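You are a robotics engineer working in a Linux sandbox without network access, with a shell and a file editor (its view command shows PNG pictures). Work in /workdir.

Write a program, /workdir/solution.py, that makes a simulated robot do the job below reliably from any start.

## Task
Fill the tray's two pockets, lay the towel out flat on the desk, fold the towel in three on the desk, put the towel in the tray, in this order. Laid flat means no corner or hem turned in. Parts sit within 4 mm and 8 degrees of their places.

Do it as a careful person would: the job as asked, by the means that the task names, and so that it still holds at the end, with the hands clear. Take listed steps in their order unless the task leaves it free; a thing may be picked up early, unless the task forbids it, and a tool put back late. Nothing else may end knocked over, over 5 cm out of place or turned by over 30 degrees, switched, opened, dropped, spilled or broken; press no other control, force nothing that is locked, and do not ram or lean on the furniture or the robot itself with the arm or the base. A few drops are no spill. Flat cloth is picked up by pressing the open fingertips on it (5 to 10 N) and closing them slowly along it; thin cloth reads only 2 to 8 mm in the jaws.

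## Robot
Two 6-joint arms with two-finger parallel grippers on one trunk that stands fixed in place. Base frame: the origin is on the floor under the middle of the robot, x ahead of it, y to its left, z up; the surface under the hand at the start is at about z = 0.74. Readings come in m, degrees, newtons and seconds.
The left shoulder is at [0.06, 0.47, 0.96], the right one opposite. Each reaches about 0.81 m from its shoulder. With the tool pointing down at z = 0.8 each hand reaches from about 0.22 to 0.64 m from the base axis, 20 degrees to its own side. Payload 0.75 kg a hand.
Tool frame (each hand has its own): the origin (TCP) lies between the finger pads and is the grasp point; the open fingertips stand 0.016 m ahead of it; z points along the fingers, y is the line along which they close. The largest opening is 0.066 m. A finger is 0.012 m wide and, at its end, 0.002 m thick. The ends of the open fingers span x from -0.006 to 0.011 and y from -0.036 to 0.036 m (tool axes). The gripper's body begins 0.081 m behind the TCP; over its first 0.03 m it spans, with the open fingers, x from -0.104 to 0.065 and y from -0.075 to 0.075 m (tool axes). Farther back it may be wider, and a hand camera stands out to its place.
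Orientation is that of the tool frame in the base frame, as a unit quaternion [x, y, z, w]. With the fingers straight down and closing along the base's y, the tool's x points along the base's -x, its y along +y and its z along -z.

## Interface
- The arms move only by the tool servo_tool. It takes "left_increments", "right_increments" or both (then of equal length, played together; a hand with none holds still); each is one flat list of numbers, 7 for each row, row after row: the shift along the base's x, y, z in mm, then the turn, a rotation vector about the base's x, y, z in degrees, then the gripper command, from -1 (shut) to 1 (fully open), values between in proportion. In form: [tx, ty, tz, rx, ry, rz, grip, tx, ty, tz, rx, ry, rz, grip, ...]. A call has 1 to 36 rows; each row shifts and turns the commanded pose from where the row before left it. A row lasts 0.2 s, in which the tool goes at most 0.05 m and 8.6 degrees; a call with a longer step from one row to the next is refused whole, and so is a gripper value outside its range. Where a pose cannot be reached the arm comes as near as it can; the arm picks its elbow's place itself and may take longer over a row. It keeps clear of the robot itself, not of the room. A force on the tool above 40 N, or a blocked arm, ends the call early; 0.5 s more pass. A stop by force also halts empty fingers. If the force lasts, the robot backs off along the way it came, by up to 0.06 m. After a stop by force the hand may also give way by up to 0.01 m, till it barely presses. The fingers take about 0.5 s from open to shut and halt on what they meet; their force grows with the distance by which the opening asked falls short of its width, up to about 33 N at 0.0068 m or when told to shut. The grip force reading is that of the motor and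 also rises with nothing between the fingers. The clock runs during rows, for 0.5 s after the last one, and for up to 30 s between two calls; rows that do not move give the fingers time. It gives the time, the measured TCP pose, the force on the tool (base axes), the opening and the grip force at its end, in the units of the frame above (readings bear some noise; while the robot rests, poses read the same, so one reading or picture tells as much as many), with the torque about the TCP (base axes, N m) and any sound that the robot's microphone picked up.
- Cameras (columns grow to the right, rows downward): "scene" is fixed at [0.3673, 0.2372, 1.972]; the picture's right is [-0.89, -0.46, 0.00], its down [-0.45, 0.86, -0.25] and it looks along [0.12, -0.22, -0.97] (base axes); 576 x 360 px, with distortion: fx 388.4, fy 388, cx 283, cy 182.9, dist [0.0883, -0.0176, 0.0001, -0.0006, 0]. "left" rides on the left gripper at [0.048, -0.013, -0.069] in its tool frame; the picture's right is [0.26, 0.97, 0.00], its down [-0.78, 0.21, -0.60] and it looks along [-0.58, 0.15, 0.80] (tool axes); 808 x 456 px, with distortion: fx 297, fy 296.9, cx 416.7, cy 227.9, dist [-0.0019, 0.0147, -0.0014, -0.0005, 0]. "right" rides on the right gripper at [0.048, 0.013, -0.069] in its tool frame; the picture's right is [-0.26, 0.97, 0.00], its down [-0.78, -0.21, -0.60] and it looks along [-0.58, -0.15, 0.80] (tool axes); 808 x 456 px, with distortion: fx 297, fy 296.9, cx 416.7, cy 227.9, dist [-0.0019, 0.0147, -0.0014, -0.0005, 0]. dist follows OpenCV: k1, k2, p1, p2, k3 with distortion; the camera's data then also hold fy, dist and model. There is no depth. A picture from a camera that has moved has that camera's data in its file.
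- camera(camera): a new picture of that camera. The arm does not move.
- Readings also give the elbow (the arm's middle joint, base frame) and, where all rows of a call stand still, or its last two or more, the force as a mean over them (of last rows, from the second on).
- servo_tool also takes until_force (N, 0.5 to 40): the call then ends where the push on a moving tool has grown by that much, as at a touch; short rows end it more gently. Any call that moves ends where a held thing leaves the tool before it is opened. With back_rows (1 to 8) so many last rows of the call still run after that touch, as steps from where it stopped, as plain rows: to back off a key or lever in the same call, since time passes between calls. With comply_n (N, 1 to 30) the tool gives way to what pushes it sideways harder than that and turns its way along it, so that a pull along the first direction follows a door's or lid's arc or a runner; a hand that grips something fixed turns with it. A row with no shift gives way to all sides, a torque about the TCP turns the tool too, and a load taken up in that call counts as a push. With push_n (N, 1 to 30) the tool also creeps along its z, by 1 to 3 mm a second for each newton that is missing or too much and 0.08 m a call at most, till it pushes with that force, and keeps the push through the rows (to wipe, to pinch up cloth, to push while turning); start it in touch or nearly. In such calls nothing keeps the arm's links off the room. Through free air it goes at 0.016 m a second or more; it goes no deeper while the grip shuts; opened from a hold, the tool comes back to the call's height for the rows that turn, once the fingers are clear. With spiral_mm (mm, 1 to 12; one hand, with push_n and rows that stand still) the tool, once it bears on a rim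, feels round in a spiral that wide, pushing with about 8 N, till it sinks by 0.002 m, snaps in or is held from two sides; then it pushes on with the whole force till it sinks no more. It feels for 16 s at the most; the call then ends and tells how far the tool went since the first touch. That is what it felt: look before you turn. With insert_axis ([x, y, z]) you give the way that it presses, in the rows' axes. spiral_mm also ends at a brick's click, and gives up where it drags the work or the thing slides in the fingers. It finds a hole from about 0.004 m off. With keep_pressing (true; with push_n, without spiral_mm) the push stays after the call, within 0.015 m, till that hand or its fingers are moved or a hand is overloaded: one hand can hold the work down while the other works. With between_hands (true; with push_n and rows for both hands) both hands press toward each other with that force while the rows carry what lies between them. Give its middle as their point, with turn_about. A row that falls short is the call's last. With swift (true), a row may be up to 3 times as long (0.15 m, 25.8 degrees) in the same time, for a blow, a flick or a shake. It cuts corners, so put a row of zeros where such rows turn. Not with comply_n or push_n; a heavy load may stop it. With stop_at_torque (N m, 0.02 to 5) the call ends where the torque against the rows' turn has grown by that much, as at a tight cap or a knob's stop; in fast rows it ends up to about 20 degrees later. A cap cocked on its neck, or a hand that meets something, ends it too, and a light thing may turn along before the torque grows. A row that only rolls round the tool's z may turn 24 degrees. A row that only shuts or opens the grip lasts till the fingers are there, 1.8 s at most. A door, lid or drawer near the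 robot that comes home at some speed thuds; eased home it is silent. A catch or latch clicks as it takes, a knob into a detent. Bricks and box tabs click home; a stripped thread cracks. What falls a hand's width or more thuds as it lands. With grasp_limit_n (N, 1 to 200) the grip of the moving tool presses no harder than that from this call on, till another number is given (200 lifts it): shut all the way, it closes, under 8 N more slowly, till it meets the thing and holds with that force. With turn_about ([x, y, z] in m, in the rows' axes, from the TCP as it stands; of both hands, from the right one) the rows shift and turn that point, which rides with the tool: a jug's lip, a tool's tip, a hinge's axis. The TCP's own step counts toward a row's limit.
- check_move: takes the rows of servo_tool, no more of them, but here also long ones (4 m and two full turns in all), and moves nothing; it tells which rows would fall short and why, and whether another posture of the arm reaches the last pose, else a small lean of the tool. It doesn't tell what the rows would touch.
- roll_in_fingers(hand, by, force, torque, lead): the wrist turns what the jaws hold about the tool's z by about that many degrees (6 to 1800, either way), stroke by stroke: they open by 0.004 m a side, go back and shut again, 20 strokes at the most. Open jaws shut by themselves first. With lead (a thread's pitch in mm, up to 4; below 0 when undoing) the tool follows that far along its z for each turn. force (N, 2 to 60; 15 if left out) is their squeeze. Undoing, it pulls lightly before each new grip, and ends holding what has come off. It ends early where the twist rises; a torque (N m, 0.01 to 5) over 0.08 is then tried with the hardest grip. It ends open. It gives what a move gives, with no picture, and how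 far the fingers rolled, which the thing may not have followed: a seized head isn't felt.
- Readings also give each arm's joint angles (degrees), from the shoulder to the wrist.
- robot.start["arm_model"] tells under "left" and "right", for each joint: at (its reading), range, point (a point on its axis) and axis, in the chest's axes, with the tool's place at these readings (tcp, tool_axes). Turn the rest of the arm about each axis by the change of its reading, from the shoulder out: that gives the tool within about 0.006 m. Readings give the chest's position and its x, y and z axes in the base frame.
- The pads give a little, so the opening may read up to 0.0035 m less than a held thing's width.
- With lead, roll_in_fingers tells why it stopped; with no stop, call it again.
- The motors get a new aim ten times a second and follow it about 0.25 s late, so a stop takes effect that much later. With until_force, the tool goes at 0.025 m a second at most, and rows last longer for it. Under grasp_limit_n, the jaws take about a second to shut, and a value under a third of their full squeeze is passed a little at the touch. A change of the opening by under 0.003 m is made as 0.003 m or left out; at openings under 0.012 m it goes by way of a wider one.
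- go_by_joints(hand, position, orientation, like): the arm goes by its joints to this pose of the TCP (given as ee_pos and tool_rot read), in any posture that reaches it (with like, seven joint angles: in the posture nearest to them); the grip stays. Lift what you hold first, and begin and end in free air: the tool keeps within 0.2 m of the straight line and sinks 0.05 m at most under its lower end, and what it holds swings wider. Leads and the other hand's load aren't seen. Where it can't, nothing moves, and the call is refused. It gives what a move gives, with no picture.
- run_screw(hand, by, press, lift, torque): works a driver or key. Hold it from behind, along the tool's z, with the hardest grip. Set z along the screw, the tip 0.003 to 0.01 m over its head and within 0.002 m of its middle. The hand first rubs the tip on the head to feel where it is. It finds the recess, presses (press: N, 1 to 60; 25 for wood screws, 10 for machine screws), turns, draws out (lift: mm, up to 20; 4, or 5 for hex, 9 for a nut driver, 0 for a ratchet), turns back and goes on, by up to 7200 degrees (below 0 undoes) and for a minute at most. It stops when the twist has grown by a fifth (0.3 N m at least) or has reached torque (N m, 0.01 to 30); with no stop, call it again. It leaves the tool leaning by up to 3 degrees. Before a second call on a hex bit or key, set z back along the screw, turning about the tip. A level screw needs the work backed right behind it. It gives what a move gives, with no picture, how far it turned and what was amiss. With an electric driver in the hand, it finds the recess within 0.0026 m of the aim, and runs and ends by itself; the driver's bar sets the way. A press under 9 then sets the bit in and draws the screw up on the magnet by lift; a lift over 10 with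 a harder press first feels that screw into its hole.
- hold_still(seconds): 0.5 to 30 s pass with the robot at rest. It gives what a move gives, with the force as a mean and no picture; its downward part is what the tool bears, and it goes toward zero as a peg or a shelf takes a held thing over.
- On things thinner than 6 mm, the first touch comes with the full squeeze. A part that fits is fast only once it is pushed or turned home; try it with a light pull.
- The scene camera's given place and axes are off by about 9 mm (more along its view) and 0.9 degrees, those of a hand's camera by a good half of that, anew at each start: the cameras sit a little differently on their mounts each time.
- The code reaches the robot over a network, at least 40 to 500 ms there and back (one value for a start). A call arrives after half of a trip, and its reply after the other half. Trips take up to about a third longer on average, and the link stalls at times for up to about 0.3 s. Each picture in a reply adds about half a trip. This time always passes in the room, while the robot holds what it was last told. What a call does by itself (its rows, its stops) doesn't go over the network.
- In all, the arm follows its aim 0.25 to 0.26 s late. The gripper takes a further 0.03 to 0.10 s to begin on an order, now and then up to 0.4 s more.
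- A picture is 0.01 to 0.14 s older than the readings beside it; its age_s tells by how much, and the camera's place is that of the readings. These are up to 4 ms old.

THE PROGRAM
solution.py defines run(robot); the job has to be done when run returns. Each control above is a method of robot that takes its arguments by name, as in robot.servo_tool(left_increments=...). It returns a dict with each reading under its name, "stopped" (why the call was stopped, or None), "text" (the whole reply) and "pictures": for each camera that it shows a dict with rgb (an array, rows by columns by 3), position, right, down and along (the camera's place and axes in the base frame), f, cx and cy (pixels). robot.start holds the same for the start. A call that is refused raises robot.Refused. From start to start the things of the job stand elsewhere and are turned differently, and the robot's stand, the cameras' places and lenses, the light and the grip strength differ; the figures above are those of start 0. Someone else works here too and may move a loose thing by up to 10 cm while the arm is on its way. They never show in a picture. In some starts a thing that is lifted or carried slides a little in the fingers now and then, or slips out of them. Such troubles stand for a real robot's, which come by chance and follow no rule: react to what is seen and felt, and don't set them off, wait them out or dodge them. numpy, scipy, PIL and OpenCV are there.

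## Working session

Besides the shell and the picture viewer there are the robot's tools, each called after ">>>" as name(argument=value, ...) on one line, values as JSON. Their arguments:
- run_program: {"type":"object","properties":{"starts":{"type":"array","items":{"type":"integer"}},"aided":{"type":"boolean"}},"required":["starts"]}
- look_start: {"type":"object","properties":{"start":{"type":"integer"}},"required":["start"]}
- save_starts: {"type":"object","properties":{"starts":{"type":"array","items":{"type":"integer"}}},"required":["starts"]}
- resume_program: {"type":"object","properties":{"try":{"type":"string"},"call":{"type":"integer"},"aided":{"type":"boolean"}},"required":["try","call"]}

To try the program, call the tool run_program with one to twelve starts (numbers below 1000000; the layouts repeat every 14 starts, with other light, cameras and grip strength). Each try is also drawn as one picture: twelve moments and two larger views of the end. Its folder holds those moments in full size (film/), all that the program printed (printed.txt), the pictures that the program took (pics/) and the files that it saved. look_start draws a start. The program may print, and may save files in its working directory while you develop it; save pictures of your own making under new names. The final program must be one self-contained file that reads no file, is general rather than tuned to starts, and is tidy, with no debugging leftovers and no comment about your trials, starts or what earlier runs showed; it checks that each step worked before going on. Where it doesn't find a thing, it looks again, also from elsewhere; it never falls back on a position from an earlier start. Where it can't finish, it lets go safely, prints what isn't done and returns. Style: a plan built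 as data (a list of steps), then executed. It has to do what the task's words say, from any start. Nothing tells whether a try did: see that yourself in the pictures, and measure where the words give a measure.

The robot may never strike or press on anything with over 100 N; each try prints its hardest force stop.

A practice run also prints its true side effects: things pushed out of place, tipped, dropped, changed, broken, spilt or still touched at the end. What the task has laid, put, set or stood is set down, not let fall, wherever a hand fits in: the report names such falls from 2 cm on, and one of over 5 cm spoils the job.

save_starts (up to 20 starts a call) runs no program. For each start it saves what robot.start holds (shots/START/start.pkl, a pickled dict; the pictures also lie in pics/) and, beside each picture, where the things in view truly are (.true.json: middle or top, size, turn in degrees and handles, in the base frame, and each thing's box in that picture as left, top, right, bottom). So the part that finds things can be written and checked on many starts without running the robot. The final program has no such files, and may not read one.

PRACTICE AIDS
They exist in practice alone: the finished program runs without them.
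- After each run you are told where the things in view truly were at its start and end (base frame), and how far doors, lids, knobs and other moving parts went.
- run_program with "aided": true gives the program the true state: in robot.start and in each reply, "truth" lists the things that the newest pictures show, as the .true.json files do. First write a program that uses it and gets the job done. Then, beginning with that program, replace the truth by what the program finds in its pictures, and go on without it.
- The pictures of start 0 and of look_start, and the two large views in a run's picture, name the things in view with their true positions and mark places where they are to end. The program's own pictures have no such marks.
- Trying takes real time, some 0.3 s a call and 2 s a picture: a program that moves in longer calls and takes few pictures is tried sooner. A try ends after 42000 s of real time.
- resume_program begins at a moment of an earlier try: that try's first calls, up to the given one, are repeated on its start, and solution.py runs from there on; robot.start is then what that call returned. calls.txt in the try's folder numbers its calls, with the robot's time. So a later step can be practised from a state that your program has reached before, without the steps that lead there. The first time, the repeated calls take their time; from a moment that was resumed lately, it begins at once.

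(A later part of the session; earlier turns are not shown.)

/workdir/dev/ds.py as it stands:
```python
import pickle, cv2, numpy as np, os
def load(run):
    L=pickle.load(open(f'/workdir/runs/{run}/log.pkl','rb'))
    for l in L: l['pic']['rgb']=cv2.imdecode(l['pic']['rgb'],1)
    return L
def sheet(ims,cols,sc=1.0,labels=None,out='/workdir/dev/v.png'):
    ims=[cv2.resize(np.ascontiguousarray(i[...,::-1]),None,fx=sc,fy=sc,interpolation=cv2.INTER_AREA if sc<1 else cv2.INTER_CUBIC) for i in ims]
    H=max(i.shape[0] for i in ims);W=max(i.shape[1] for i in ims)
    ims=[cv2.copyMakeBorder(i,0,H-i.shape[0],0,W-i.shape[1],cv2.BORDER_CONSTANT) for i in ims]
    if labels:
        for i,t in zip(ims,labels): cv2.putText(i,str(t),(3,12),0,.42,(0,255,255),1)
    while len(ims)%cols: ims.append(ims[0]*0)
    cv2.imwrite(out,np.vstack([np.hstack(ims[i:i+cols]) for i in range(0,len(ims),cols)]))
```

```bash
cd /workdir && cat dev/src/a_geometry.py dev/src/b_model.py
```

```text
"""Packs the gift tray: soap and jar into their pockets, then the towel, laid flat and folded in three.

Lengths are in metres and angles in degrees. A hand's pose is the six numbers
(x, y, z, yaw, lean_x, lean_y): the tool hangs straight down, is turned by yaw about the
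vertical, and then leans so that its fingers point toward (lean_x, lean_y).
"""
from dataclasses import dataclass

import cv2
import numpy as np
from scipy import ndimage, optimize

HANDS = ('left', 'right')
SIDE = {'left': 1.0, 'right': -1.0}
DESK_Z = 0.74
PLATFORM_END, PLATFORM_Z = 0.17, 0.83


class Trouble(Exception):
    """A step did not come out as it should."""


# ---------------------------------------------------------------- geometry

def vec(*values):
    return np.array(values, float)


def norm(v):
    return np.linalg.norm(v, axis=-1)


def unit(v):
    v = np.asarray(v, float)
    return v / np.maximum(norm(v), 1e-9)[..., None]


def heading(v):
    return np.degrees(np.arctan2(v[1], v[0]))


def toward(angle):
    return vec(np.cos(np.radians(angle)), np.sin(np.radians(angle)))


def across(v):
    return vec(-v[1], v[0])


def wrap(angle, period=360.0):
    return (angle + period / 2) % period - period / 2


def turn(x, y, z):
    """The matrix of a rotation vector."""
    return cv2.Rodrigues(np.radians(vec(x, y, z)))[0]


def rotvec(matrix):
    return np.degrees(cv2.Rodrigues(matrix)[0].ravel())


def quaternion_axes(q):
    v, w = unit(q)[:3], unit(q)[3]
    return turn(*(unit(v) * 2 * np.degrees(np.arctan2(norm(v), w))))


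STRAIGHT_DOWN = np.diag([-1.0, 1.0, -1.0])


def axes_of(pose):
    return turn(pose[5], -pose[4], 0) @ turn(0, 0, pose[3]) @ STRAIGHT_DOWN


def pose_of(hand, point, axes):
    fingers = axes[:, 2]
    lean = unit(fingers[:2]) * np.degrees(np.arctan2(norm(fingers[:2]), -fingers[2]))
    yaw = heading((turn(-lean[1], lean[0], 0) @ axes @ STRAIGHT_DOWN)[:, 0])
    bearing = bearing_of(hand, point)
    return vec(*point, bearing + wrap(yaw - bearing), *lean)


# ---------------------------------------------------------------- arms

SHOULDER = {hand: vec(0.06, 0.47 * SIDE[hand], 0.96) for hand in HANDS}
UPPER_ARM = vec(0.0596, 0.0, 0.3)
FOREARM = 0.3
WRIST_TO_TCP = 0.1997
WRIST_REACH = 0.585


def bearing_of(hand, point):
    return heading(np.asarray(point)[:2] - SHOULDER[hand][:2])


def forward(hand, q):
    """The TCP and the tool's axes at six joint angles."""
    sense = -SIDE[hand]
    axes = turn(0, 0, sense * q[0]) @ turn(0, q[1], 0)
    point = SHOULDER[hand] + axes @ UPPER_ARM
    axes = axes @ turn(0, q[2], 0)
    point = point + FOREARM * axes[:, 2]
    axes = axes @ turn(0, 0, sense * q[3]) @ turn(0, q[4], 0) @ turn(0, 0, sense * q[5])
    return point + WRIST_TO_TCP * axes[:, 2], axes


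def inverse(hand, point, axes):
    """The joint angles for a tool pose; beyond reach, those of the nearly straight arm."""
    wrist = point - WRIST_TO_TCP * axes[:, 2] - SHOULDER[hand]
    upper, offset = norm(UPPER_ARM), np.arctan2(UPPER_ARM[0], UPPER_ARM[2])
    span = min(norm(wrist), WRIST_REACH + 0.012)
    bend = np.arccos(max((span ** 2 - upper ** 2 - FOREARM ** 2) / (2 * upper * FOREARM), -1))
    rise = (np.arctan2(norm(wrist[:2]), wrist[2])
            - np.arctan2(FOREARM * np.sin(bend), upper + FOREARM * np.cos(bend)))
    rest = (turn(0, 0, heading(wrist)) @ turn(0, np.degrees(rise + bend), 0)).T @ axes
    sense = -SIDE[hand]
    return np.degrees(vec(sense * np.arctan2(wrist[1], wrist[0]), rise - offset, bend + offset,
                          sense * np.arctan2(rest[1, 2], rest[0, 2]),
                          np.arccos(np.clip(rest[2, 2], -1, 1)),
                          sense * np.arctan2(rest[2, 1], -rest[2, 0])))


def wrist_span(hand, pose):
    return norm(pose[:3] - WRIST_TO_TCP * axes_of(pose)[:, 2] - SHOULDER[hand])


# ---------------------------------------------------------------- cameras

@dataclass
class Camera:
    """A pinhole camera with OpenCV's distortion; the columns of axes are right, down and along."""
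    place: np.ndarray
    axes: np.ndarray
    focal: np.ndarray
    centre: np.ndarray
    dist: np.ndarray
    size: np.ndarray

    @staticmethod
    def of(picture):
        u, _, vt = np.linalg.svd(np.array([picture[k] for k in ('right', 'down', 'along')], float).T)
        return Camera(vec(*picture['position']), u @ vt, vec(picture['f'], picture.get('fy', picture['f'])),
                      vec(picture['cx'], picture['cy']), vec(*picture.get('dist', [0] * 5)),
                      vec(*picture['rgb'].shape[1::-1]))

    def at(self, place, axes):
        return Camera(place, axes, self.focal, self.centre, self.dist, self.size)

    def project(self, points):
        """Pixels of points; what lies behind the camera lands far outside the picture."""
        local = (points - self.place) @ self.axes
        depth = np.maximum(local[..., 2], 1e-4)
        x, y = local[..., 0] / depth, local[..., 1] / depth
        k1, k2, p1, p2, k3 = self.dist
        r2 = np.minimum(x * x + y * y, 1.2 * np.sum((self.size / self.focal / 2) ** 2))
        gain = 1 + r2 * (k1 + r2 * (k2 + r2 * k3))
        slant = 2 * np.clip(p1 * y + p2 * x, -0.1, 0.1)
        return np.stack([x * (gain + slant) + p2 * r2, y * (gain + slant) + p1 * r2], -1) * self.focal + self.centre

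    def shows(self, pixels, margin=2):
        return np.all((pixels >= margin) & (pixels <= self.size - 1 - margin), axis=-1)

    def ground(self, pixels, z):
        """Where the rays of pixels meet the level z."""
        matrix = np.array([[self.focal[0], 0, self.centre[0]], [0, self.focal[1], self.centre[1]], [0, 0, 1]])
        flat = cv2.undistortPoints(np.asarray(pixels, float).reshape(-1, 1, 2), matrix, self.dist)[:, 0]
        rays = np.c_[flat, np.ones(len(flat))] @ self.axes.T
        return self.place + rays * ((z - self.place[2]) / np.minimum(rays[:, 2], -1e-3))[:, None]


def sample(image, pixels, outside=0.0):
    """An image's values at a two-dimensional array of pixels."""
    where = np.clip(pixels, -1e4, 1e4).astype(np.float32)
    return cv2.remap(image, where[..., 0], where[..., 1], cv2.INTER_LINEAR,
                     borderMode=cv2.BORDER_CONSTANT, borderValue=outside)


class Grid:
    """A map of the desk seen from above: rows run along x and columns along y."""

    def __init__(self, low, high, cell):
        self.low, self.cell = vec(*low), cell
        self.xs, self.ys = (np.arange(a, b, cell) for a, b in zip(low, high))
        self.xy = np.stack(np.meshgrid(self.xs, self.ys, indexing='ij'), -1)

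    def points(self, z):
        return np.concatenate([self.xy, np.full(self.xy.shape[:2] + (1,), z)], -1)

    def index(self, xy):
        return (np.asarray(xy)[..., :2] - self.low) / self.cell

    def value(self, image, xy):
        where = np.moveaxis(np.atleast_2d(self.index(xy)), -1, 0)
        return ndimage.map_coordinates(image.astype(np.float32), where, order=1)


# ---------------------------------------------------------------- the tray and the fingers

# In the tray's own frame x runs from the pocket block toward the towel's bay.
TRAY_HALF = vec(0.2, 0.1)
TRAY_WALL = 0.006
RIM_Z, BLOCK_Z, POCKET_EDGE_Z, TRAY_FLOOR_Z = 0.774, 0.7665, 0.7647, 0.745
BLOCK_END = -0.128
ROUND_POCKET, ROUND_POCKET_RADIUS = vec(-0.161, 0.048), 0.022
SLOT, SLOT_HALF = vec(-0.161, -0.038), vec(0.0152, 0.036)

# A finger's outline in the tool frame, from its outer root over its tip to its inner root,
# with y counted outward from the pad.
FINGER = np.array([[16.8, 16.2, -20.0], [9.6, 0.25, 15.5], [-0.2, -0.1, 14.7], [-12.4, 3.2, -20.0]]) / 1000

ON_DESK, ON_TRAY, ON_TOOL = range(3)


def edge(frame, start, end, light, count):
    """Samples of an edge: rows of (frame, point, point a little along, point a little to the light side)."""
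    start, end = vec(*start), vec(*end)
    points = start + np.linspace(0.04, 0.96, count)[:, None] * (end - start)
    return np.c_[np.full(count, frame), points, points + 1e-4 * unit(end - start), points + 1e-4 * vec(*light)]


def box_side(frame, centre, half, axis, sign, z, light, count):
    out = np.eye(2)[axis] * sign
    middle, along = centre + out * half, np.eye(2)[1 - axis] * half
    return edge(frame, (*(middle - along), z), (*(middle + along), z), (*(out * light), 0), count)


def tray_edges(eye):
    """The tray's edges between light and dark wood, as seen from a point of its own frame."""
    edges = []
    block = vec((BLOCK_END - TRAY_HALF[0] + TRAY_WALL) / 2, 0)
    block_half = vec(BLOCK_END - block[0], TRAY_HALF[1] - TRAY_WALL)
    close = norm(eye - vec(*block, BLOCK_Z)) < 0.5
    for axis in (0, 1):
        for sign in (-1, 1):
            outside = sign * eye[axis] > TRAY_HALF[axis]
            edges.append(box_side(ON_TRAY, 0, TRAY_HALF, axis, sign, DESK_Z if outside else RIM_Z, 1, 20 + 14 * axis))
            outside = sign * (eye[axis] - block[axis]) > block_half[axis]
            if (axis, sign) == (0, 1):
                edges.append(box_side(ON_TRAY, block, block_half, axis, sign, BLOCK_Z, -1, 20))
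            elif close:
                edges.append(box_side(ON_TRAY, block, block_half, axis, sign, RIM_Z if outside else BLOCK_Z,
                                      -1, 20 - 13 * axis))
            if close:
                edges.append(box_side(ON_TRAY, SLOT, SLOT_HALF, axis, sign, POCKET_EDGE_Z, 1, 10 - 5 * axis))
    for angle in range(0, 360 * int(close), 18):
        point = ROUND_POCKET + ROUND_POCKET_RADIUS * toward(angle)
        edges.append(edge(ON_TRAY, (*point, POCKET_EDGE_Z), (*(point + 1e-4 * toward(angle + 90)), POCKET_EDGE_Z),
                          (*toward(angle), 0), 1))
    return np.concatenate(edges)


def finger_outlines(width):
    return [(FINGER + vec(0, width / 2, 0)) * vec(1, sign, 1) for sign in (-1, 1)]


def finger_edges(width):
    edges = []
    for sign, (root, outer, inner, heel) in zip((-1, 1), finger_outlines(width)):
        edges += [edge(ON_TOOL, outer, root, (1, 0, 0), 12), edge(ON_TOOL, outer, inner, (0, 0, 1), 5),
                  edge(ON_TOOL, inner, heel, (-1, -sign, 0), 12)]
    return np.concatenate(edges)


# ---------------------------------------------------------------- calibration

DESK_COLOUR = vec(200, 155, 85)


def wood_lightness(rgb):
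    return np.log(np.maximum(rgb[..., 0] + rgb[..., 1] - 1.5 * rgb[..., 2], 0) + 15)


@dataclass
class View:
    """A picture, white-balanced, with the calibrated camera and tool pose that belong to it."""
    name: str
    rgb: np.ndarray
    raw: Camera
    joints: np.ndarray
    width: float
    camera: Camera = None
    tool: tuple = None
    hidden: np.ndarray = None


class Model:
    """Estimates the errors of arms and cameras and the places of desk and tray from edges in pictures.

    An arm has six joint offsets, a shift, and a turn and a shift of its camera's mount. The
    last six numbers of the state are the small errors of one picture alone.
    """
    ARM = [0.6, 0.3, 0.3, 2.5, 2.5, 2.5] + [0.008] * 3 + [0.6] * 3 + [0.005] * 3
    SPREADS = {'left': ARM, 'right': ARM, 'scene': [0.7] * 3 + [0.007] * 3, 'desk': [0.015] * 4,
               'tray': [0.01, 0.01, 2.0], 'picture': [0.12] * 3 + [0.0004] * 3}

    def __init__(self, start):
        ends = np.cumsum([len(s) for s in self.SPREADS.values()])
        self.part = {name: np.arange(end - len(s), end) for (name, s), end in zip(self.SPREADS.items(), ends)}
        self.scale = np.concatenate(list(self.SPREADS.values()))
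        self.state = np.zeros(len(self.scale))
        self.cov = np.diag(self.scale ** 2)
        self.gain = {}
        self.random = np.random.default_rng(0)
        self.mount = {}
        for hand in HANDS:
            camera, axes = Camera.of(start['pictures'][hand]), quaternion_axes(start[hand + '_tool_rot'])
            self.mount[hand] = (axes.T @ (camera.place - start[hand + '_ee_pos']), axes.T @ camera.axes)

    @property
    def desk(self):
        """Near x, far x, right y and left y of the desk's top."""
        return self.state[self.part['desk']]

    @property
    def tray(self):
        """The x, y and yaw of the tray's middle."""
        return self.state[self.part['tray']]

    def from_tray(self, xy):
        return self.tray[:2] + np.asarray(xy) @ turn(0, 0, self.tray[2])[:2, :2].T

    def to_tray(self, xy):
        return (np.asarray(xy)[..., :2] - self.tray[:2]) @ turn(0, 0, self.tray[2])[:2, :2]

    def on_desk(self, xy, margin=0.0):
        xy = np.asarray(xy)[..., :2]
        return np.all((xy > self.desk[[0, 2]] + margin) & (xy < self.desk[[1, 3]] - margin), axis=-1)

    def over_tray(self, xy, margin=0.0):
        return np.all(np.abs(self.to_tray(xy)) < TRAY_HALF + margin, axis=-1)

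    def assume(self, name, values):
        """Takes a fresh rough estimate of one part and forgets what was known of it."""
        index = self.part[name]
        self.state[index] = values
        self.cov[index, :] = self.cov[:, index] = 0
        self.cov[index, index] = self.scale[index] ** 2

    def tool(self, hand, joints, state=None):
        """Where the tool truly is when the joints read so."""
        errors = (self.state if state is None else state)[self.part[hand]]
        point, axes = forward(hand, joints + errors[:6])
        return point + errors[6:9], axes

    def joints(self, hand, pose):
        """What the joints read when the tool truly has this pose."""
        errors = self.state[self.part[hand]]
        return inverse(hand, pose[:3] - errors[6:9], axes_of(pose)) - errors[:6]

    def view(self, name, picture, width):
        raw, joints = Camera.of(picture), None
        if name in HANDS:
            axes = raw.axes @ self.mount[name][1].T
            joints = inverse(name, raw.place - axes @ self.mount[name][0], axes)
        rgb = picture['rgb'].astype(np.float32)
        view = View(name, rgb, raw, joints, width)
        self.locate(view, self.state)
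        if name not in self.gain:
            colours, seen = from_above(view, Grid((0.3, -0.45), (0.7, 0.45), 0.01), DESK_Z)
            colours = colours[seen]
            warm = colours[colours[:, 0] > np.median(colours[:, 0])]
            self.gain[name] = (DESK_COLOUR / np.median(warm, axis=0)).astype(np.float32)
        rgb *= self.gain[name]
        return view

    def poses(self, view, state):
        if view.name not in HANDS:
            errors = state[self.part['scene']]
            return view.raw.at(view.raw.place + errors[3:], view.raw.axes @ turn(*errors[:3])), None
        errors, own = state[self.part[view.name]], state[self.part['picture']]
        point, axes = self.tool(view.name, view.joints, state)
        point, axes = point + own[3:], axes @ turn(*own[:3])
        place, mount = self.mount[view.name]
        return view.raw.at(point + axes @ (place + errors[12:]), axes @ mount @ turn(*errors[9:12])), (point, axes)

    def locate(self, view, state):
        view.camera, view.tool = self.poses(view, state)
        view.hidden = np.zeros(view.rgb.shape[:2], np.uint8)
        if view.tool is not None:
            for outline in finger_outlines(view.width):
                root, outer, inner, heel = view.camera.project(view.tool[0] + outline @ view.tool[1].T)
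                shape = [outer + 2000 * unit(root - outer), outer, inner, inner + 2000 * unit(heel - inner)]
                cv2.fillPoly(view.hidden, [np.round(shape).astype(np.int32)], 1)
            view.hidden = cv2.dilate(view.hidden, np.ones((7, 7), np.uint8))

    def pixels(self, view, edges, state, columns=slice(1, 4)):
        camera, tool = self.poses(view, state)
        points = edges[:, columns].copy()
        desk, tray = state[self.part['desk']], state[self.part['tray']]
        on = edges[:, 0] == ON_DESK
        points[on, :2] = desk[[0, 2]] + points[on, :2] * (desk[[1, 3]] - desk[[0, 2]])
        on = edges[:, 0] == ON_TRAY
        points[on] = points[on] @ turn(0, 0, tray[2]).T + vec(*tray[:2], 0)
        if tool is not None:
            on = edges[:, 0] == ON_TOOL
            points[on] = points[on] @ tool[1].T + tool[0]
        return camera.project(points)

    def room_edges(self, eye):
        """The edges of the tray and those of the desk that neither tray nor platform hides."""
        edges = [tray_edges(vec(*self.to_tray(eye), eye[2]))]
        low, span = self.desk[[0, 2]], self.desk[[1, 3]] - self.desk[[0, 2]]
        for axis in (0, 1):
            for sign in (-1, 1):
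                bound = self.desk[2 * axis + (sign > 0)]
                if sign * (eye[axis] - bound) < 0 and (axis == 1 or bound > PLATFORM_END + 0.02):
                    side = box_side(ON_DESK, 0.5, 0.5, axis, sign, DESK_Z, -1, 56 - 20 * axis)
                    points = np.c_[low + side[:, 1:3] * span, side[:, 3]]
                    sight = points + (eye - points) * (RIM_Z - DESK_Z) / (eye[2] - DESK_Z)
                    edges.append(side[~self.over_tray(sight, 0.006)])
        return np.concatenate(edges)

    def fit_fingers(self, view):
        return self.fit(view, finger_edges(view.width), view.rgb[..., 0] + 15, lambda: 0 * view.hidden)

    def fit_room(self, view, covered=0):
        return self.fit(view, self.room_edges(view.camera.place), np.exp(wood_lightness(view.rgb)),
                        lambda: view.hidden | covered)

    def fit(self, view, edges, image, blocked):
        """Matches known edges in a picture and refines the whole state; False if they do not fit."""
        edges = edges[view.camera.shows(self.pixels(view, edges, self.state), 4)]
        if len(edges) < 20:
            return False
        image = cv2.GaussianBlur(image, (0, 0), 0.7)
        free = np.concatenate([self.part[name] for name in (view.name, 'desk', 'tray', 'picture')])
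        state, information = self.state.copy(), np.linalg.inv(self.cov)
        for radius in (None, 6.0, 3.0, 2.0) if view.name in HANDS else (3.0, 2.0, 2.0):
            pixels = self.pixels(view, edges, state)
            normal = unit(self.pixels(view, edges, state, slice(4, 7)) - pixels)[:, ::-1] * vec(-1, 1)
            normal *= np.sign(np.sum((self.pixels(view, edges, state, slice(7, 10)) - pixels) * normal, 1))[:, None]
            slope = np.zeros((len(edges), len(state)))
            for k in free:
                step = np.eye(len(state))[k] * self.scale[k] * 1e-3
                slope[:, k] = np.sum((self.pixels(view, edges, state + step) - pixels) * normal, 1) / step[k]
            offsets = np.arange(-(radius or 70) - 2, (radius or 70) + 2.1, 0.5)
            contrast = step_response(image, pixels, normal, offsets, blocked())
            if radius is None:
                state += self.search(contrast, offsets, slope)
            else:
                found, shifts = strongest(contrast[:, 4:-4], offsets[4:-4])
                change = np.zeros(len(state))
                for _ in range(5):
                    misses = shifts - slope @ change
                    weights = 0.7 * found / (1 + (misses / (0.35 * radius)) ** 2)
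                    updated = information + slope.T @ (slope * weights[:, None])
                    change = np.linalg.solve(updated, slope.T @ (weights * shifts) - information @ (state - self.state))
                state += change
            self.locate(view, state)
        usable = view.camera.shows(pixels) & (sample(blocked(), pixels[None])[0] == 0)
        matches = np.sum(usable & found & (np.abs(misses) < 1))
        view.debug = (pixels, found, misses, usable, matches)
        if matches < max(15, 0.55 * usable.sum()):
            self.locate(view, self.state)
            return False
        self.state, self.cov = state, np.linalg.inv(updated)
        self.assume('picture', 0.0)
        return True

    def search(self, contrast, offsets, slope):
        """The change of state, within what is still uncertain, that brings most samples onto edges."""
        root = np.linalg.cholesky(self.cov)
        directions = np.linalg.svd(slope @ root, full_matrices=False)[2][:12]
        effect = slope @ root @ directions.T
        mean, cov, rows = np.zeros(len(directions)), np.eye(len(directions)), np.arange(len(slope))
        for blur in (8, 8, 6, 5, 4, 3, 2, 1.5):
            merit = np.clip(ndimage.gaussian_filter1d(contrast, 2 * blur, axis=1) * 5 * blur, 0, 0.4)
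            draws = mean + self.random.standard_normal((1200, len(mean))) @ np.linalg.cholesky(cov).T
            columns = np.clip(np.round(2 * (draws @ effect.T - offsets[0])).astype(int), 0, len(offsets) - 1)
            best = draws[np.argsort(0.15 * np.sum(draws ** 2, 1) - merit[rows, columns].sum(1))[:60]]
            mean, cov = best.mean(0), 1.5 * np.cov(best.T) + 1e-6 * np.eye(len(mean))
        return root @ directions.T @ mean


def step_response(image, pixels, normal, offsets, blocked=None):
    """How fast an image brightens along each normal, as a share of its lighter side per half pixel."""
    line = pixels[:, None] + offsets[:, None] * normal[:, None]
    along = (normal[:, ::-1] * vec(-1, 1))[:, None]
    profile = np.mean([sample(image, line + k * along, np.nan) for k in (-2, 0, 2)], 0)
    level = ndimage.maximum_filter1d(np.nan_to_num(profile, nan=1.0), 25, axis=1)
    response = np.nan_to_num(np.gradient(profile, axis=1)) / level
    if blocked is not None:
        response[sample(blocked, line) > 0] = 0
    return response


def strongest(response, offsets, least=0.015):
    """For each row, whether it has a clear peak, and the peak's offset."""
    rows, peak = np.arange(len(response)), response.argmax(1)
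    inner = np.clip(peak, 1, len(offsets) - 2)
    before, top, after = (response[rows, inner + k] for k in (-1, 0, 1))
    fraction = np.clip(0.5 * (before - after) / np.minimum(before - 2 * top + after, -1e-9), -0.5, 0.5)
    return (peak == inner) & (top > least) & (before > 0) & (after > 0), offsets[inner] + fraction * (offsets[1] - offsets[0])


ROOM = Grid((0.1, -0.66), (0.96, 0.66), 0.004)


def from_above(view, grid, z):
    """A picture laid onto a level, and where it truly shows that level."""
    pixels = view.camera.project(grid.points(z))
    return sample(view.rgb, pixels), view.camera.shows(pixels) & (sample(view.hidden, pixels) == 0)


def largest_patch(mask):
    labels, count = ndimage.label(mask)
    return labels == 1 + np.argmax(np.bincount(labels.ravel(), minlength=2)[1:]) if count else mask


def rough_tray(view):
    """The x, y and yaw at which the tray's pattern of dark and light wood fits best, or None."""
    rgb, seen = from_above(view, ROOM, BLOCK_Z)
    light = seen * np.clip((wood_lightness(rgb) - wood_lightness(DESK_COLOUR) + 0.3) / 0.25, -1, 1)
    patch = Grid((-0.26, -0.26), (0.261, 0.261), ROOM.cell)
    best = (0.0, None)
    for yaw in range(-180, 180, 3):
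        own = patch.xy @ turn(0, 0, yaw)[:2, :2]
        whole, inside, around = (np.all(np.abs(own) < TRAY_HALF + k, -1) for k in (0, -TRAY_WALL, 0.025))
        pockets = (norm(own - ROUND_POCKET) < ROUND_POCKET_RADIUS) | np.all(np.abs(own - SLOT) < SLOT_HALF, -1)
        block = inside & (own[..., 0] < BLOCK_END)
        areas = ((whole & ~block, -0.35), (pockets, -0.15), (block & ~pockets, 0.2), (around & ~whole, 0.3))
        pattern = sum(weight * area / area.sum() for area, weight in areas)
        score = cv2.filter2D(light.astype(np.float32), -1, pattern, borderType=cv2.BORDER_CONSTANT)
        if score.max() > best[0]:
            best = (score.max(), vec(*ROOM.xy.reshape(-1, 2)[score.argmax()], yaw))
    return best[1] if best[0] > 0.5 else None


def rough_desk(view, ignored):
    """The bounds of the desk: on each side, the line along which the light wood ends most clearly."""
    rgb, seen = from_above(view, ROOM, DESK_Z)
    usable = ndimage.binary_erosion(seen, iterations=4) & ~ignored
    bounds = []
    for axis, values in enumerate((ROOM.xs, ROOM.ys)):
        rise = ndimage.gaussian_filter(wood_lightness(rgb), 1.5, order=(1 - axis, axis))
        middle = usable & (np.abs(ROOM.xy[..., 1 - axis] - (0.0, 0.5)[axis]) < (0.4, 0.22)[axis])
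        profile = np.sum(np.clip(rise, -0.06, 0.06) * middle, 1 - axis) / (middle.sum(1 - axis) + 10)
        offset = values - values.mean()
        bounds += [values[np.argmax(profile * (offset < -0.15))], values[np.argmin(profile * (offset > 0.15))]]
    return vec(*bounds)
```

```bash
cd /workdir && cat dev/src/c_parts_sight.py dev/mk.py dev/t1.py
```

```text
# ---------------------------------------------------------------- seeing the parts

def ramp(values, zero, one):
    return np.clip((values - zero) / (one - zero), -1, 1)


def channels(view, blur=0.8):
    return np.moveaxis(cv2.GaussianBlur(view.rgb, (0, 0), blur), -1, 0)


def towel_evidence(view):
    """From -1 to 1 for each pixel: how surely it shows the teal towel."""
    red, green, blue = channels(view, 0.6)
    return ramp((green + blue - 1.75 * red) / (red + green + blue + 40), 0.04, 0.12)


def soap_evidence(view, model):
    red, green, blue = channels(view)
    return [ramp((green - blue) / (red + green + blue + 30), 0.235, 0.285)]


def jar_evidence(view, model):
    """The evidence for the jar's body and that for its lid, whose copper is told from the desk's wood alone."""
    red, green, blue = channels(view, 1.0)
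    total = red + green + blue + 20
    grey = np.minimum(ramp(blue / total, 0.218, 0.235), ramp(red, 45, 60))
    copper = np.minimum(ramp((2 * green - red - 1.36 * blue) / total, -0.047, -0.059), ramp(red, 45, 60))
    rows, columns = np.mgrid[:red.shape[0]:4, :red.shape[1]:4]
    floor, rim, platform = (view.camera.ground(np.c_[columns.ravel(), rows.ravel()] + 1.5, z)
                            for z in (DESK_Z, RIM_Z, PLATFORM_Z))
    tray = model.over_tray(floor, 0.004) | model.over_tray(rim, 0.004)
    desk = model.on_desk(floor) & (platform[:, 0] > PLATFORM_END + 0.005) & ~tray
    tray, desk = (cv2.resize(mask.reshape(rows.shape).astype(np.float32), red.shape[::-1]) > 0.5 for mask in (tray, desk))
    either = np.maximum(grey, copper)
    body = np.select([desk, tray], [np.maximum(grey, 0.8 * copper), grey], np.minimum(either, 0))
    lid = np.select([desk, tray], [either, np.maximum(grey, 0) * ramp(red, 215, 235)], np.minimum(either, 0))
    towel, soap = cv2.dilate(towel_evidence(view), np.ones((5, 5))) > 0.5, soap_evidence(view, model)[0] > 0
    return [np.select([towel, soap], [-1, -0.2], layer) for layer in (body, lid)]


def rings(*profile):
    return np.array([(*(radius * toward(angle)), z) for radius, z in profile for angle in range(0, 360, 12)])


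def rounded_box(half, radius):
    ball = unit(np.mgrid[:3, :3, :3].reshape(3, -1).T[1:])
    signs = 2 * np.mgrid[:2, :2, :2].reshape(3, -1).T - 1
    return (signs[:, None] * (half - radius + radius * ball)).reshape(-1, 3)


@dataclass(eq=False)
class Part:
    """A convex part whose own z is up when it stands as it should.

    Its layers are the points of the whole and of a cap on it; evidence gives a picture for each.
    """
    name: str
    half: np.ndarray
    layers: list
    is_round: bool
    pocket: np.ndarray
    evidence: callable

    def stances(self):
        """The ways in which it can rest on a level."""
        return [np.eye(3), turn(0, 90, 0)] + ([] if self.is_round else [turn(90, 0, 0)])


JAR_LID = rings((0.021, 0.0215), (0.021, 0.0325), (0.02, 0.0335))
JAR = Part('jar', vec(0.021, 0.021, 0.0335), [np.r_[rings((0.018, -0.0335), (0.0205, -0.031)), JAR_LID], JAR_LID],
           True, ROUND_POCKET, jar_evidence)
SOAP = Part('soap', vec(0.035, 0.014, 0.025), [rounded_box(vec(0.035, 0.014, 0.025), 0.003)],
            False, SLOT, soap_evidence)


@dataclass
class Placing:
    """Where a part is, and what share of its outline's area the picture bears out."""
    point: np.ndarray
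    axes: np.ndarray
    support: float = 0.0

    @property
    def tilt(self):
        return np.degrees(np.arccos(min(abs(self.axes[2, 2]), 1)))

    def corners(self, part, layer=0):
        return self.point + part.layers[layer] @ self.axes.T


class Sighting:
    """Fits a part's outline to what one picture shows of it."""

    def __init__(self, part, view, model):
        self.part, self.view, self.model = part, view, model
        self.layers = [(layer * (1 - view.hidden)).astype(np.float32) for layer in part.evidence(view, model)]
        self.row_sums = [np.cumsum(gain, 1, dtype=float) - gain / 2 for gain in np.diff(self.layers, axis=0, prepend=0)]

    def outline(self, placing, layer=0):
        corners = placing.corners(self.part, layer)
        if norm(self.model.to_tray(placing.point) - self.part.pocket) < 0.012:
            corners[:, 2] = np.maximum(corners[:, 2], POCKET_EDGE_Z - 0.002)
        return cv2.convexHull(self.view.camera.project(corners).clip(-2000, 3000).astype(np.float32))[:, 0]

    def mask(self, placing, margin=0, layer=0):
        outline = np.round(self.outline(placing, layer)).astype(np.int32)
        mask = cv2.fillConvexPoly(np.zeros_like(self.view.hidden), outline, 1)
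        return cv2.dilate(mask, cv2.getStructuringElement(cv2.MORPH_ELLIPSE, (2 * margin + 1,) * 2))

    def score(self, placing):
        """The sum of the evidence inside the outlines, taken along their borders."""
        total = 0.0
        for layer, sums in enumerate(self.row_sums):
            loop = self.outline(placing, layer)
            loop = np.r_[loop, loop[:1]]
            length = np.r_[0, np.cumsum(norm(np.diff(loop, axis=0)))]
            x, y = (np.interp(np.linspace(0, length[-1], 241), length, values) for values in loop.T)
            x = np.clip(x, 0, sums.shape[1] - 1)
            total += ndimage.map_coordinates(sums, [(y[1:] + y[:-1]) / 2, (x[1:] + x[:-1]) / 2], order=1) @ np.diff(y)
        return total

    def refine(self, placing, shifts, turns):
        """The best placing near a given one; shifts and turns are the freedoms, each as long as it is unsure."""
        freedoms = np.array([(*s, 0, 0, 0) for s in shifts] + [(0, 0, 0, *t) for t in turns])
        area = max(cv2.contourArea(self.outline(placing)), 1.0)

        def moved(amounts):
            change = amounts @ freedoms
            return Placing(placing.point + change[:3], turn(*change[3:]) @ placing.axes)

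        amounts = np.zeros(len(freedoms))
        for size in (0.7, 0.15):
            simplex = amounts + size * np.r_[np.zeros((1, len(amounts))), np.eye(len(amounts))]
            amounts = optimize.minimize(lambda a: 0.002 * a @ a - self.score(moved(a)) / area, amounts, method='Nelder-Mead',
                                        options=dict(initial_simplex=simplex, xatol=0.01, fatol=1e-4, maxfev=300)).x
        best = moved(amounts)
        inside, near = self.mask(best) > 0, self.mask(best, int(0.2 * area ** 0.5) + 1) > 0
        evidence = np.where(self.mask(best, 0, -1) > 0, self.layers[-1], self.layers[0])
        borne = np.sum(evidence[inside] > 0.2)
        against = np.sum(evidence[inside] < -0.2) + np.sum(evidence[near & ~inside] > 0.2)
        best.support = borne / max(borne + against, 0.55 * area)
        return best

    def resting(self, level=DESK_Z):
        """The part as it rests on a level anywhere in view, or None."""
        share = np.mean([sample(self.layers[0], self.view.camera.project(ROOM.points(level + z)))
                         for z in (0.012, 0.03)], 0)
        share = ndimage.gaussian_filter(share, 0.009 / ROOM.cell)
        found = []
        for _ in range(2):
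            xy = ROOM.xy.reshape(-1, 2)[share.argmax()]
            if share.max() < 0:
                break
            share[norm(ROOM.xy - xy) < 0.05] = -1
            for number, stance in enumerate(self.part.stances()):
                height = np.abs(stance[2]) @ self.part.half
                turns = [] if self.part.is_round and not number else [(0, 0, 30)]
                for yaw in (0, 60, 120) if turns else (0,):
                    start = Placing(vec(*xy, level + height), turn(0, 0, yaw) @ stance)
                    placing = self.refine(start, 0.015 * np.eye(3)[:2], turns)
                    found.append((placing.support - 0.06 * bool(number), len(found), placing))
            if max(found)[0] > 0.8:
                break
        return max(found)[2] if found and max(found)[0] > 0.55 else None

    def held(self, expected):
        """The part between the jaws, where it can only have slid along them or pivoted about them."""
        x, y, z = self.view.tool[1].T
        return self.refine(expected, (0.005 * x, 0.0006 * y, 0.005 * z), (0.6 * x, 5 * y) + ((0.6 * z,) * (not self.part.is_round)))

    def seated(self):
        """The part as it sits in or on its pocket."""
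        axes = turn(0, 0, self.model.tray[2] + 90)
        expected = Placing(vec(*self.model.from_tray(self.part.pocket), TRAY_FLOOR_Z + self.part.half[2]), axes)
        return self.refine(expected, np.diag([0.002, 0.002, 0.006]), (3 * axes[:, 0], 6 * axes[:, 1]))
import glob,types,sys
def source(upto='z'):
    return ''.join(open(f).read() for f in sorted(glob.glob('/workdir/dev/src/[a-z]_*.py')) if f.split('/')[-1][0]<=upto)
def build(upto='z'):
    open('/workdir/dev/S.py','w').write(source(upto))
if __name__=='__main__':
    build(sys.argv[1] if len(sys.argv)>1 else 'z')
import sys,pickle,time; sys.path.insert(0,'/workdir/dev')
import mk; mk.build()
from ds import *
from S import *
np.set_printoptions(precision=2,suppress=True,linewidth=200)
def thing(truth,n): return next((t for t in truth if t['name']==n),None)
def start_of(L):
    st={'pictures':{}}
    for h in HANDS:
        l=next(l for l in L if l['h']==h); st['pictures'][h]=l['pic']
        for k in ('_tool_rot','_ee_pos'): st[h+k]=l['r'][h+k]
    return st
def mkview(m,l): return m.view(l['h'],l['pic'],l['r'].get(l['h']+'_gripper_width',0))
def draw(v):
    im=np.clip(v.rgb,0,255).astype(np.uint8).copy(); im[v.hidden>0]//=2; im[v.hidden>0,2]+=50
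    px,found,mis,us=v.debug[:4]
    for p,f,e in zip(px,found,mis): cv2.circle(im,tuple(np.round(p).astype(int).tolist()),2,(0,255,0) if f and abs(e)<1 else (255,0,0),-1)
    return im
def calib(s,use=range(19),fingers=False,show=True):
    L=load(f'009_start{s}'); m=Model(start_of(L)); v=mkview(m,L[0]); t=time.time()
    m.assume('tray',rough_tray(v)); d=rough_desk(v,m.over_tray(ROOM.xy,0.02)); m.assume('desk',d); V=[]; mkview(m,L[3]); mkview(m,L[4])
    for i in use:
        v=mkview(m,L[i]); v.debug=([],[],[],np.zeros(0),0); v.f=''
        if 0<len(V)<7: ok=m.fit_fingers(v); v.f='(%d%s)'%(v.debug[4],'' if ok else '!')
        v.ok=m.fit_room(v); V.append(v)
    D=thing(L[0]['truth'],'desk')['top']; T=thing(L[0]['truth'],'gift tray')['centre']
    ref=vec(D[0],D[0],D[1],D[1])
    if show: print(s,'rough',1000*(d-ref),'fit',1000*(m.desk-ref),'size',1000*(m.desk[[1,3]]-m.desk[[0,2]]),'tray',1000*(m.tray[:2]-T[:2]),m.tray[2].round(2),'%.1fs'%(time.time()-t),'\n    ',' '.join(f'{v.f}{v.debug[4]}/{v.debug[3].sum():.0f}'+'!'*(not v.ok) for v in V))
    return L,m,V
if __name__=='__main__':
    for s in map(int,sys.argv[1:]): L,m,V=calib(s)
    sheet([draw(v) for v in V[:16]],4,0.5)
```

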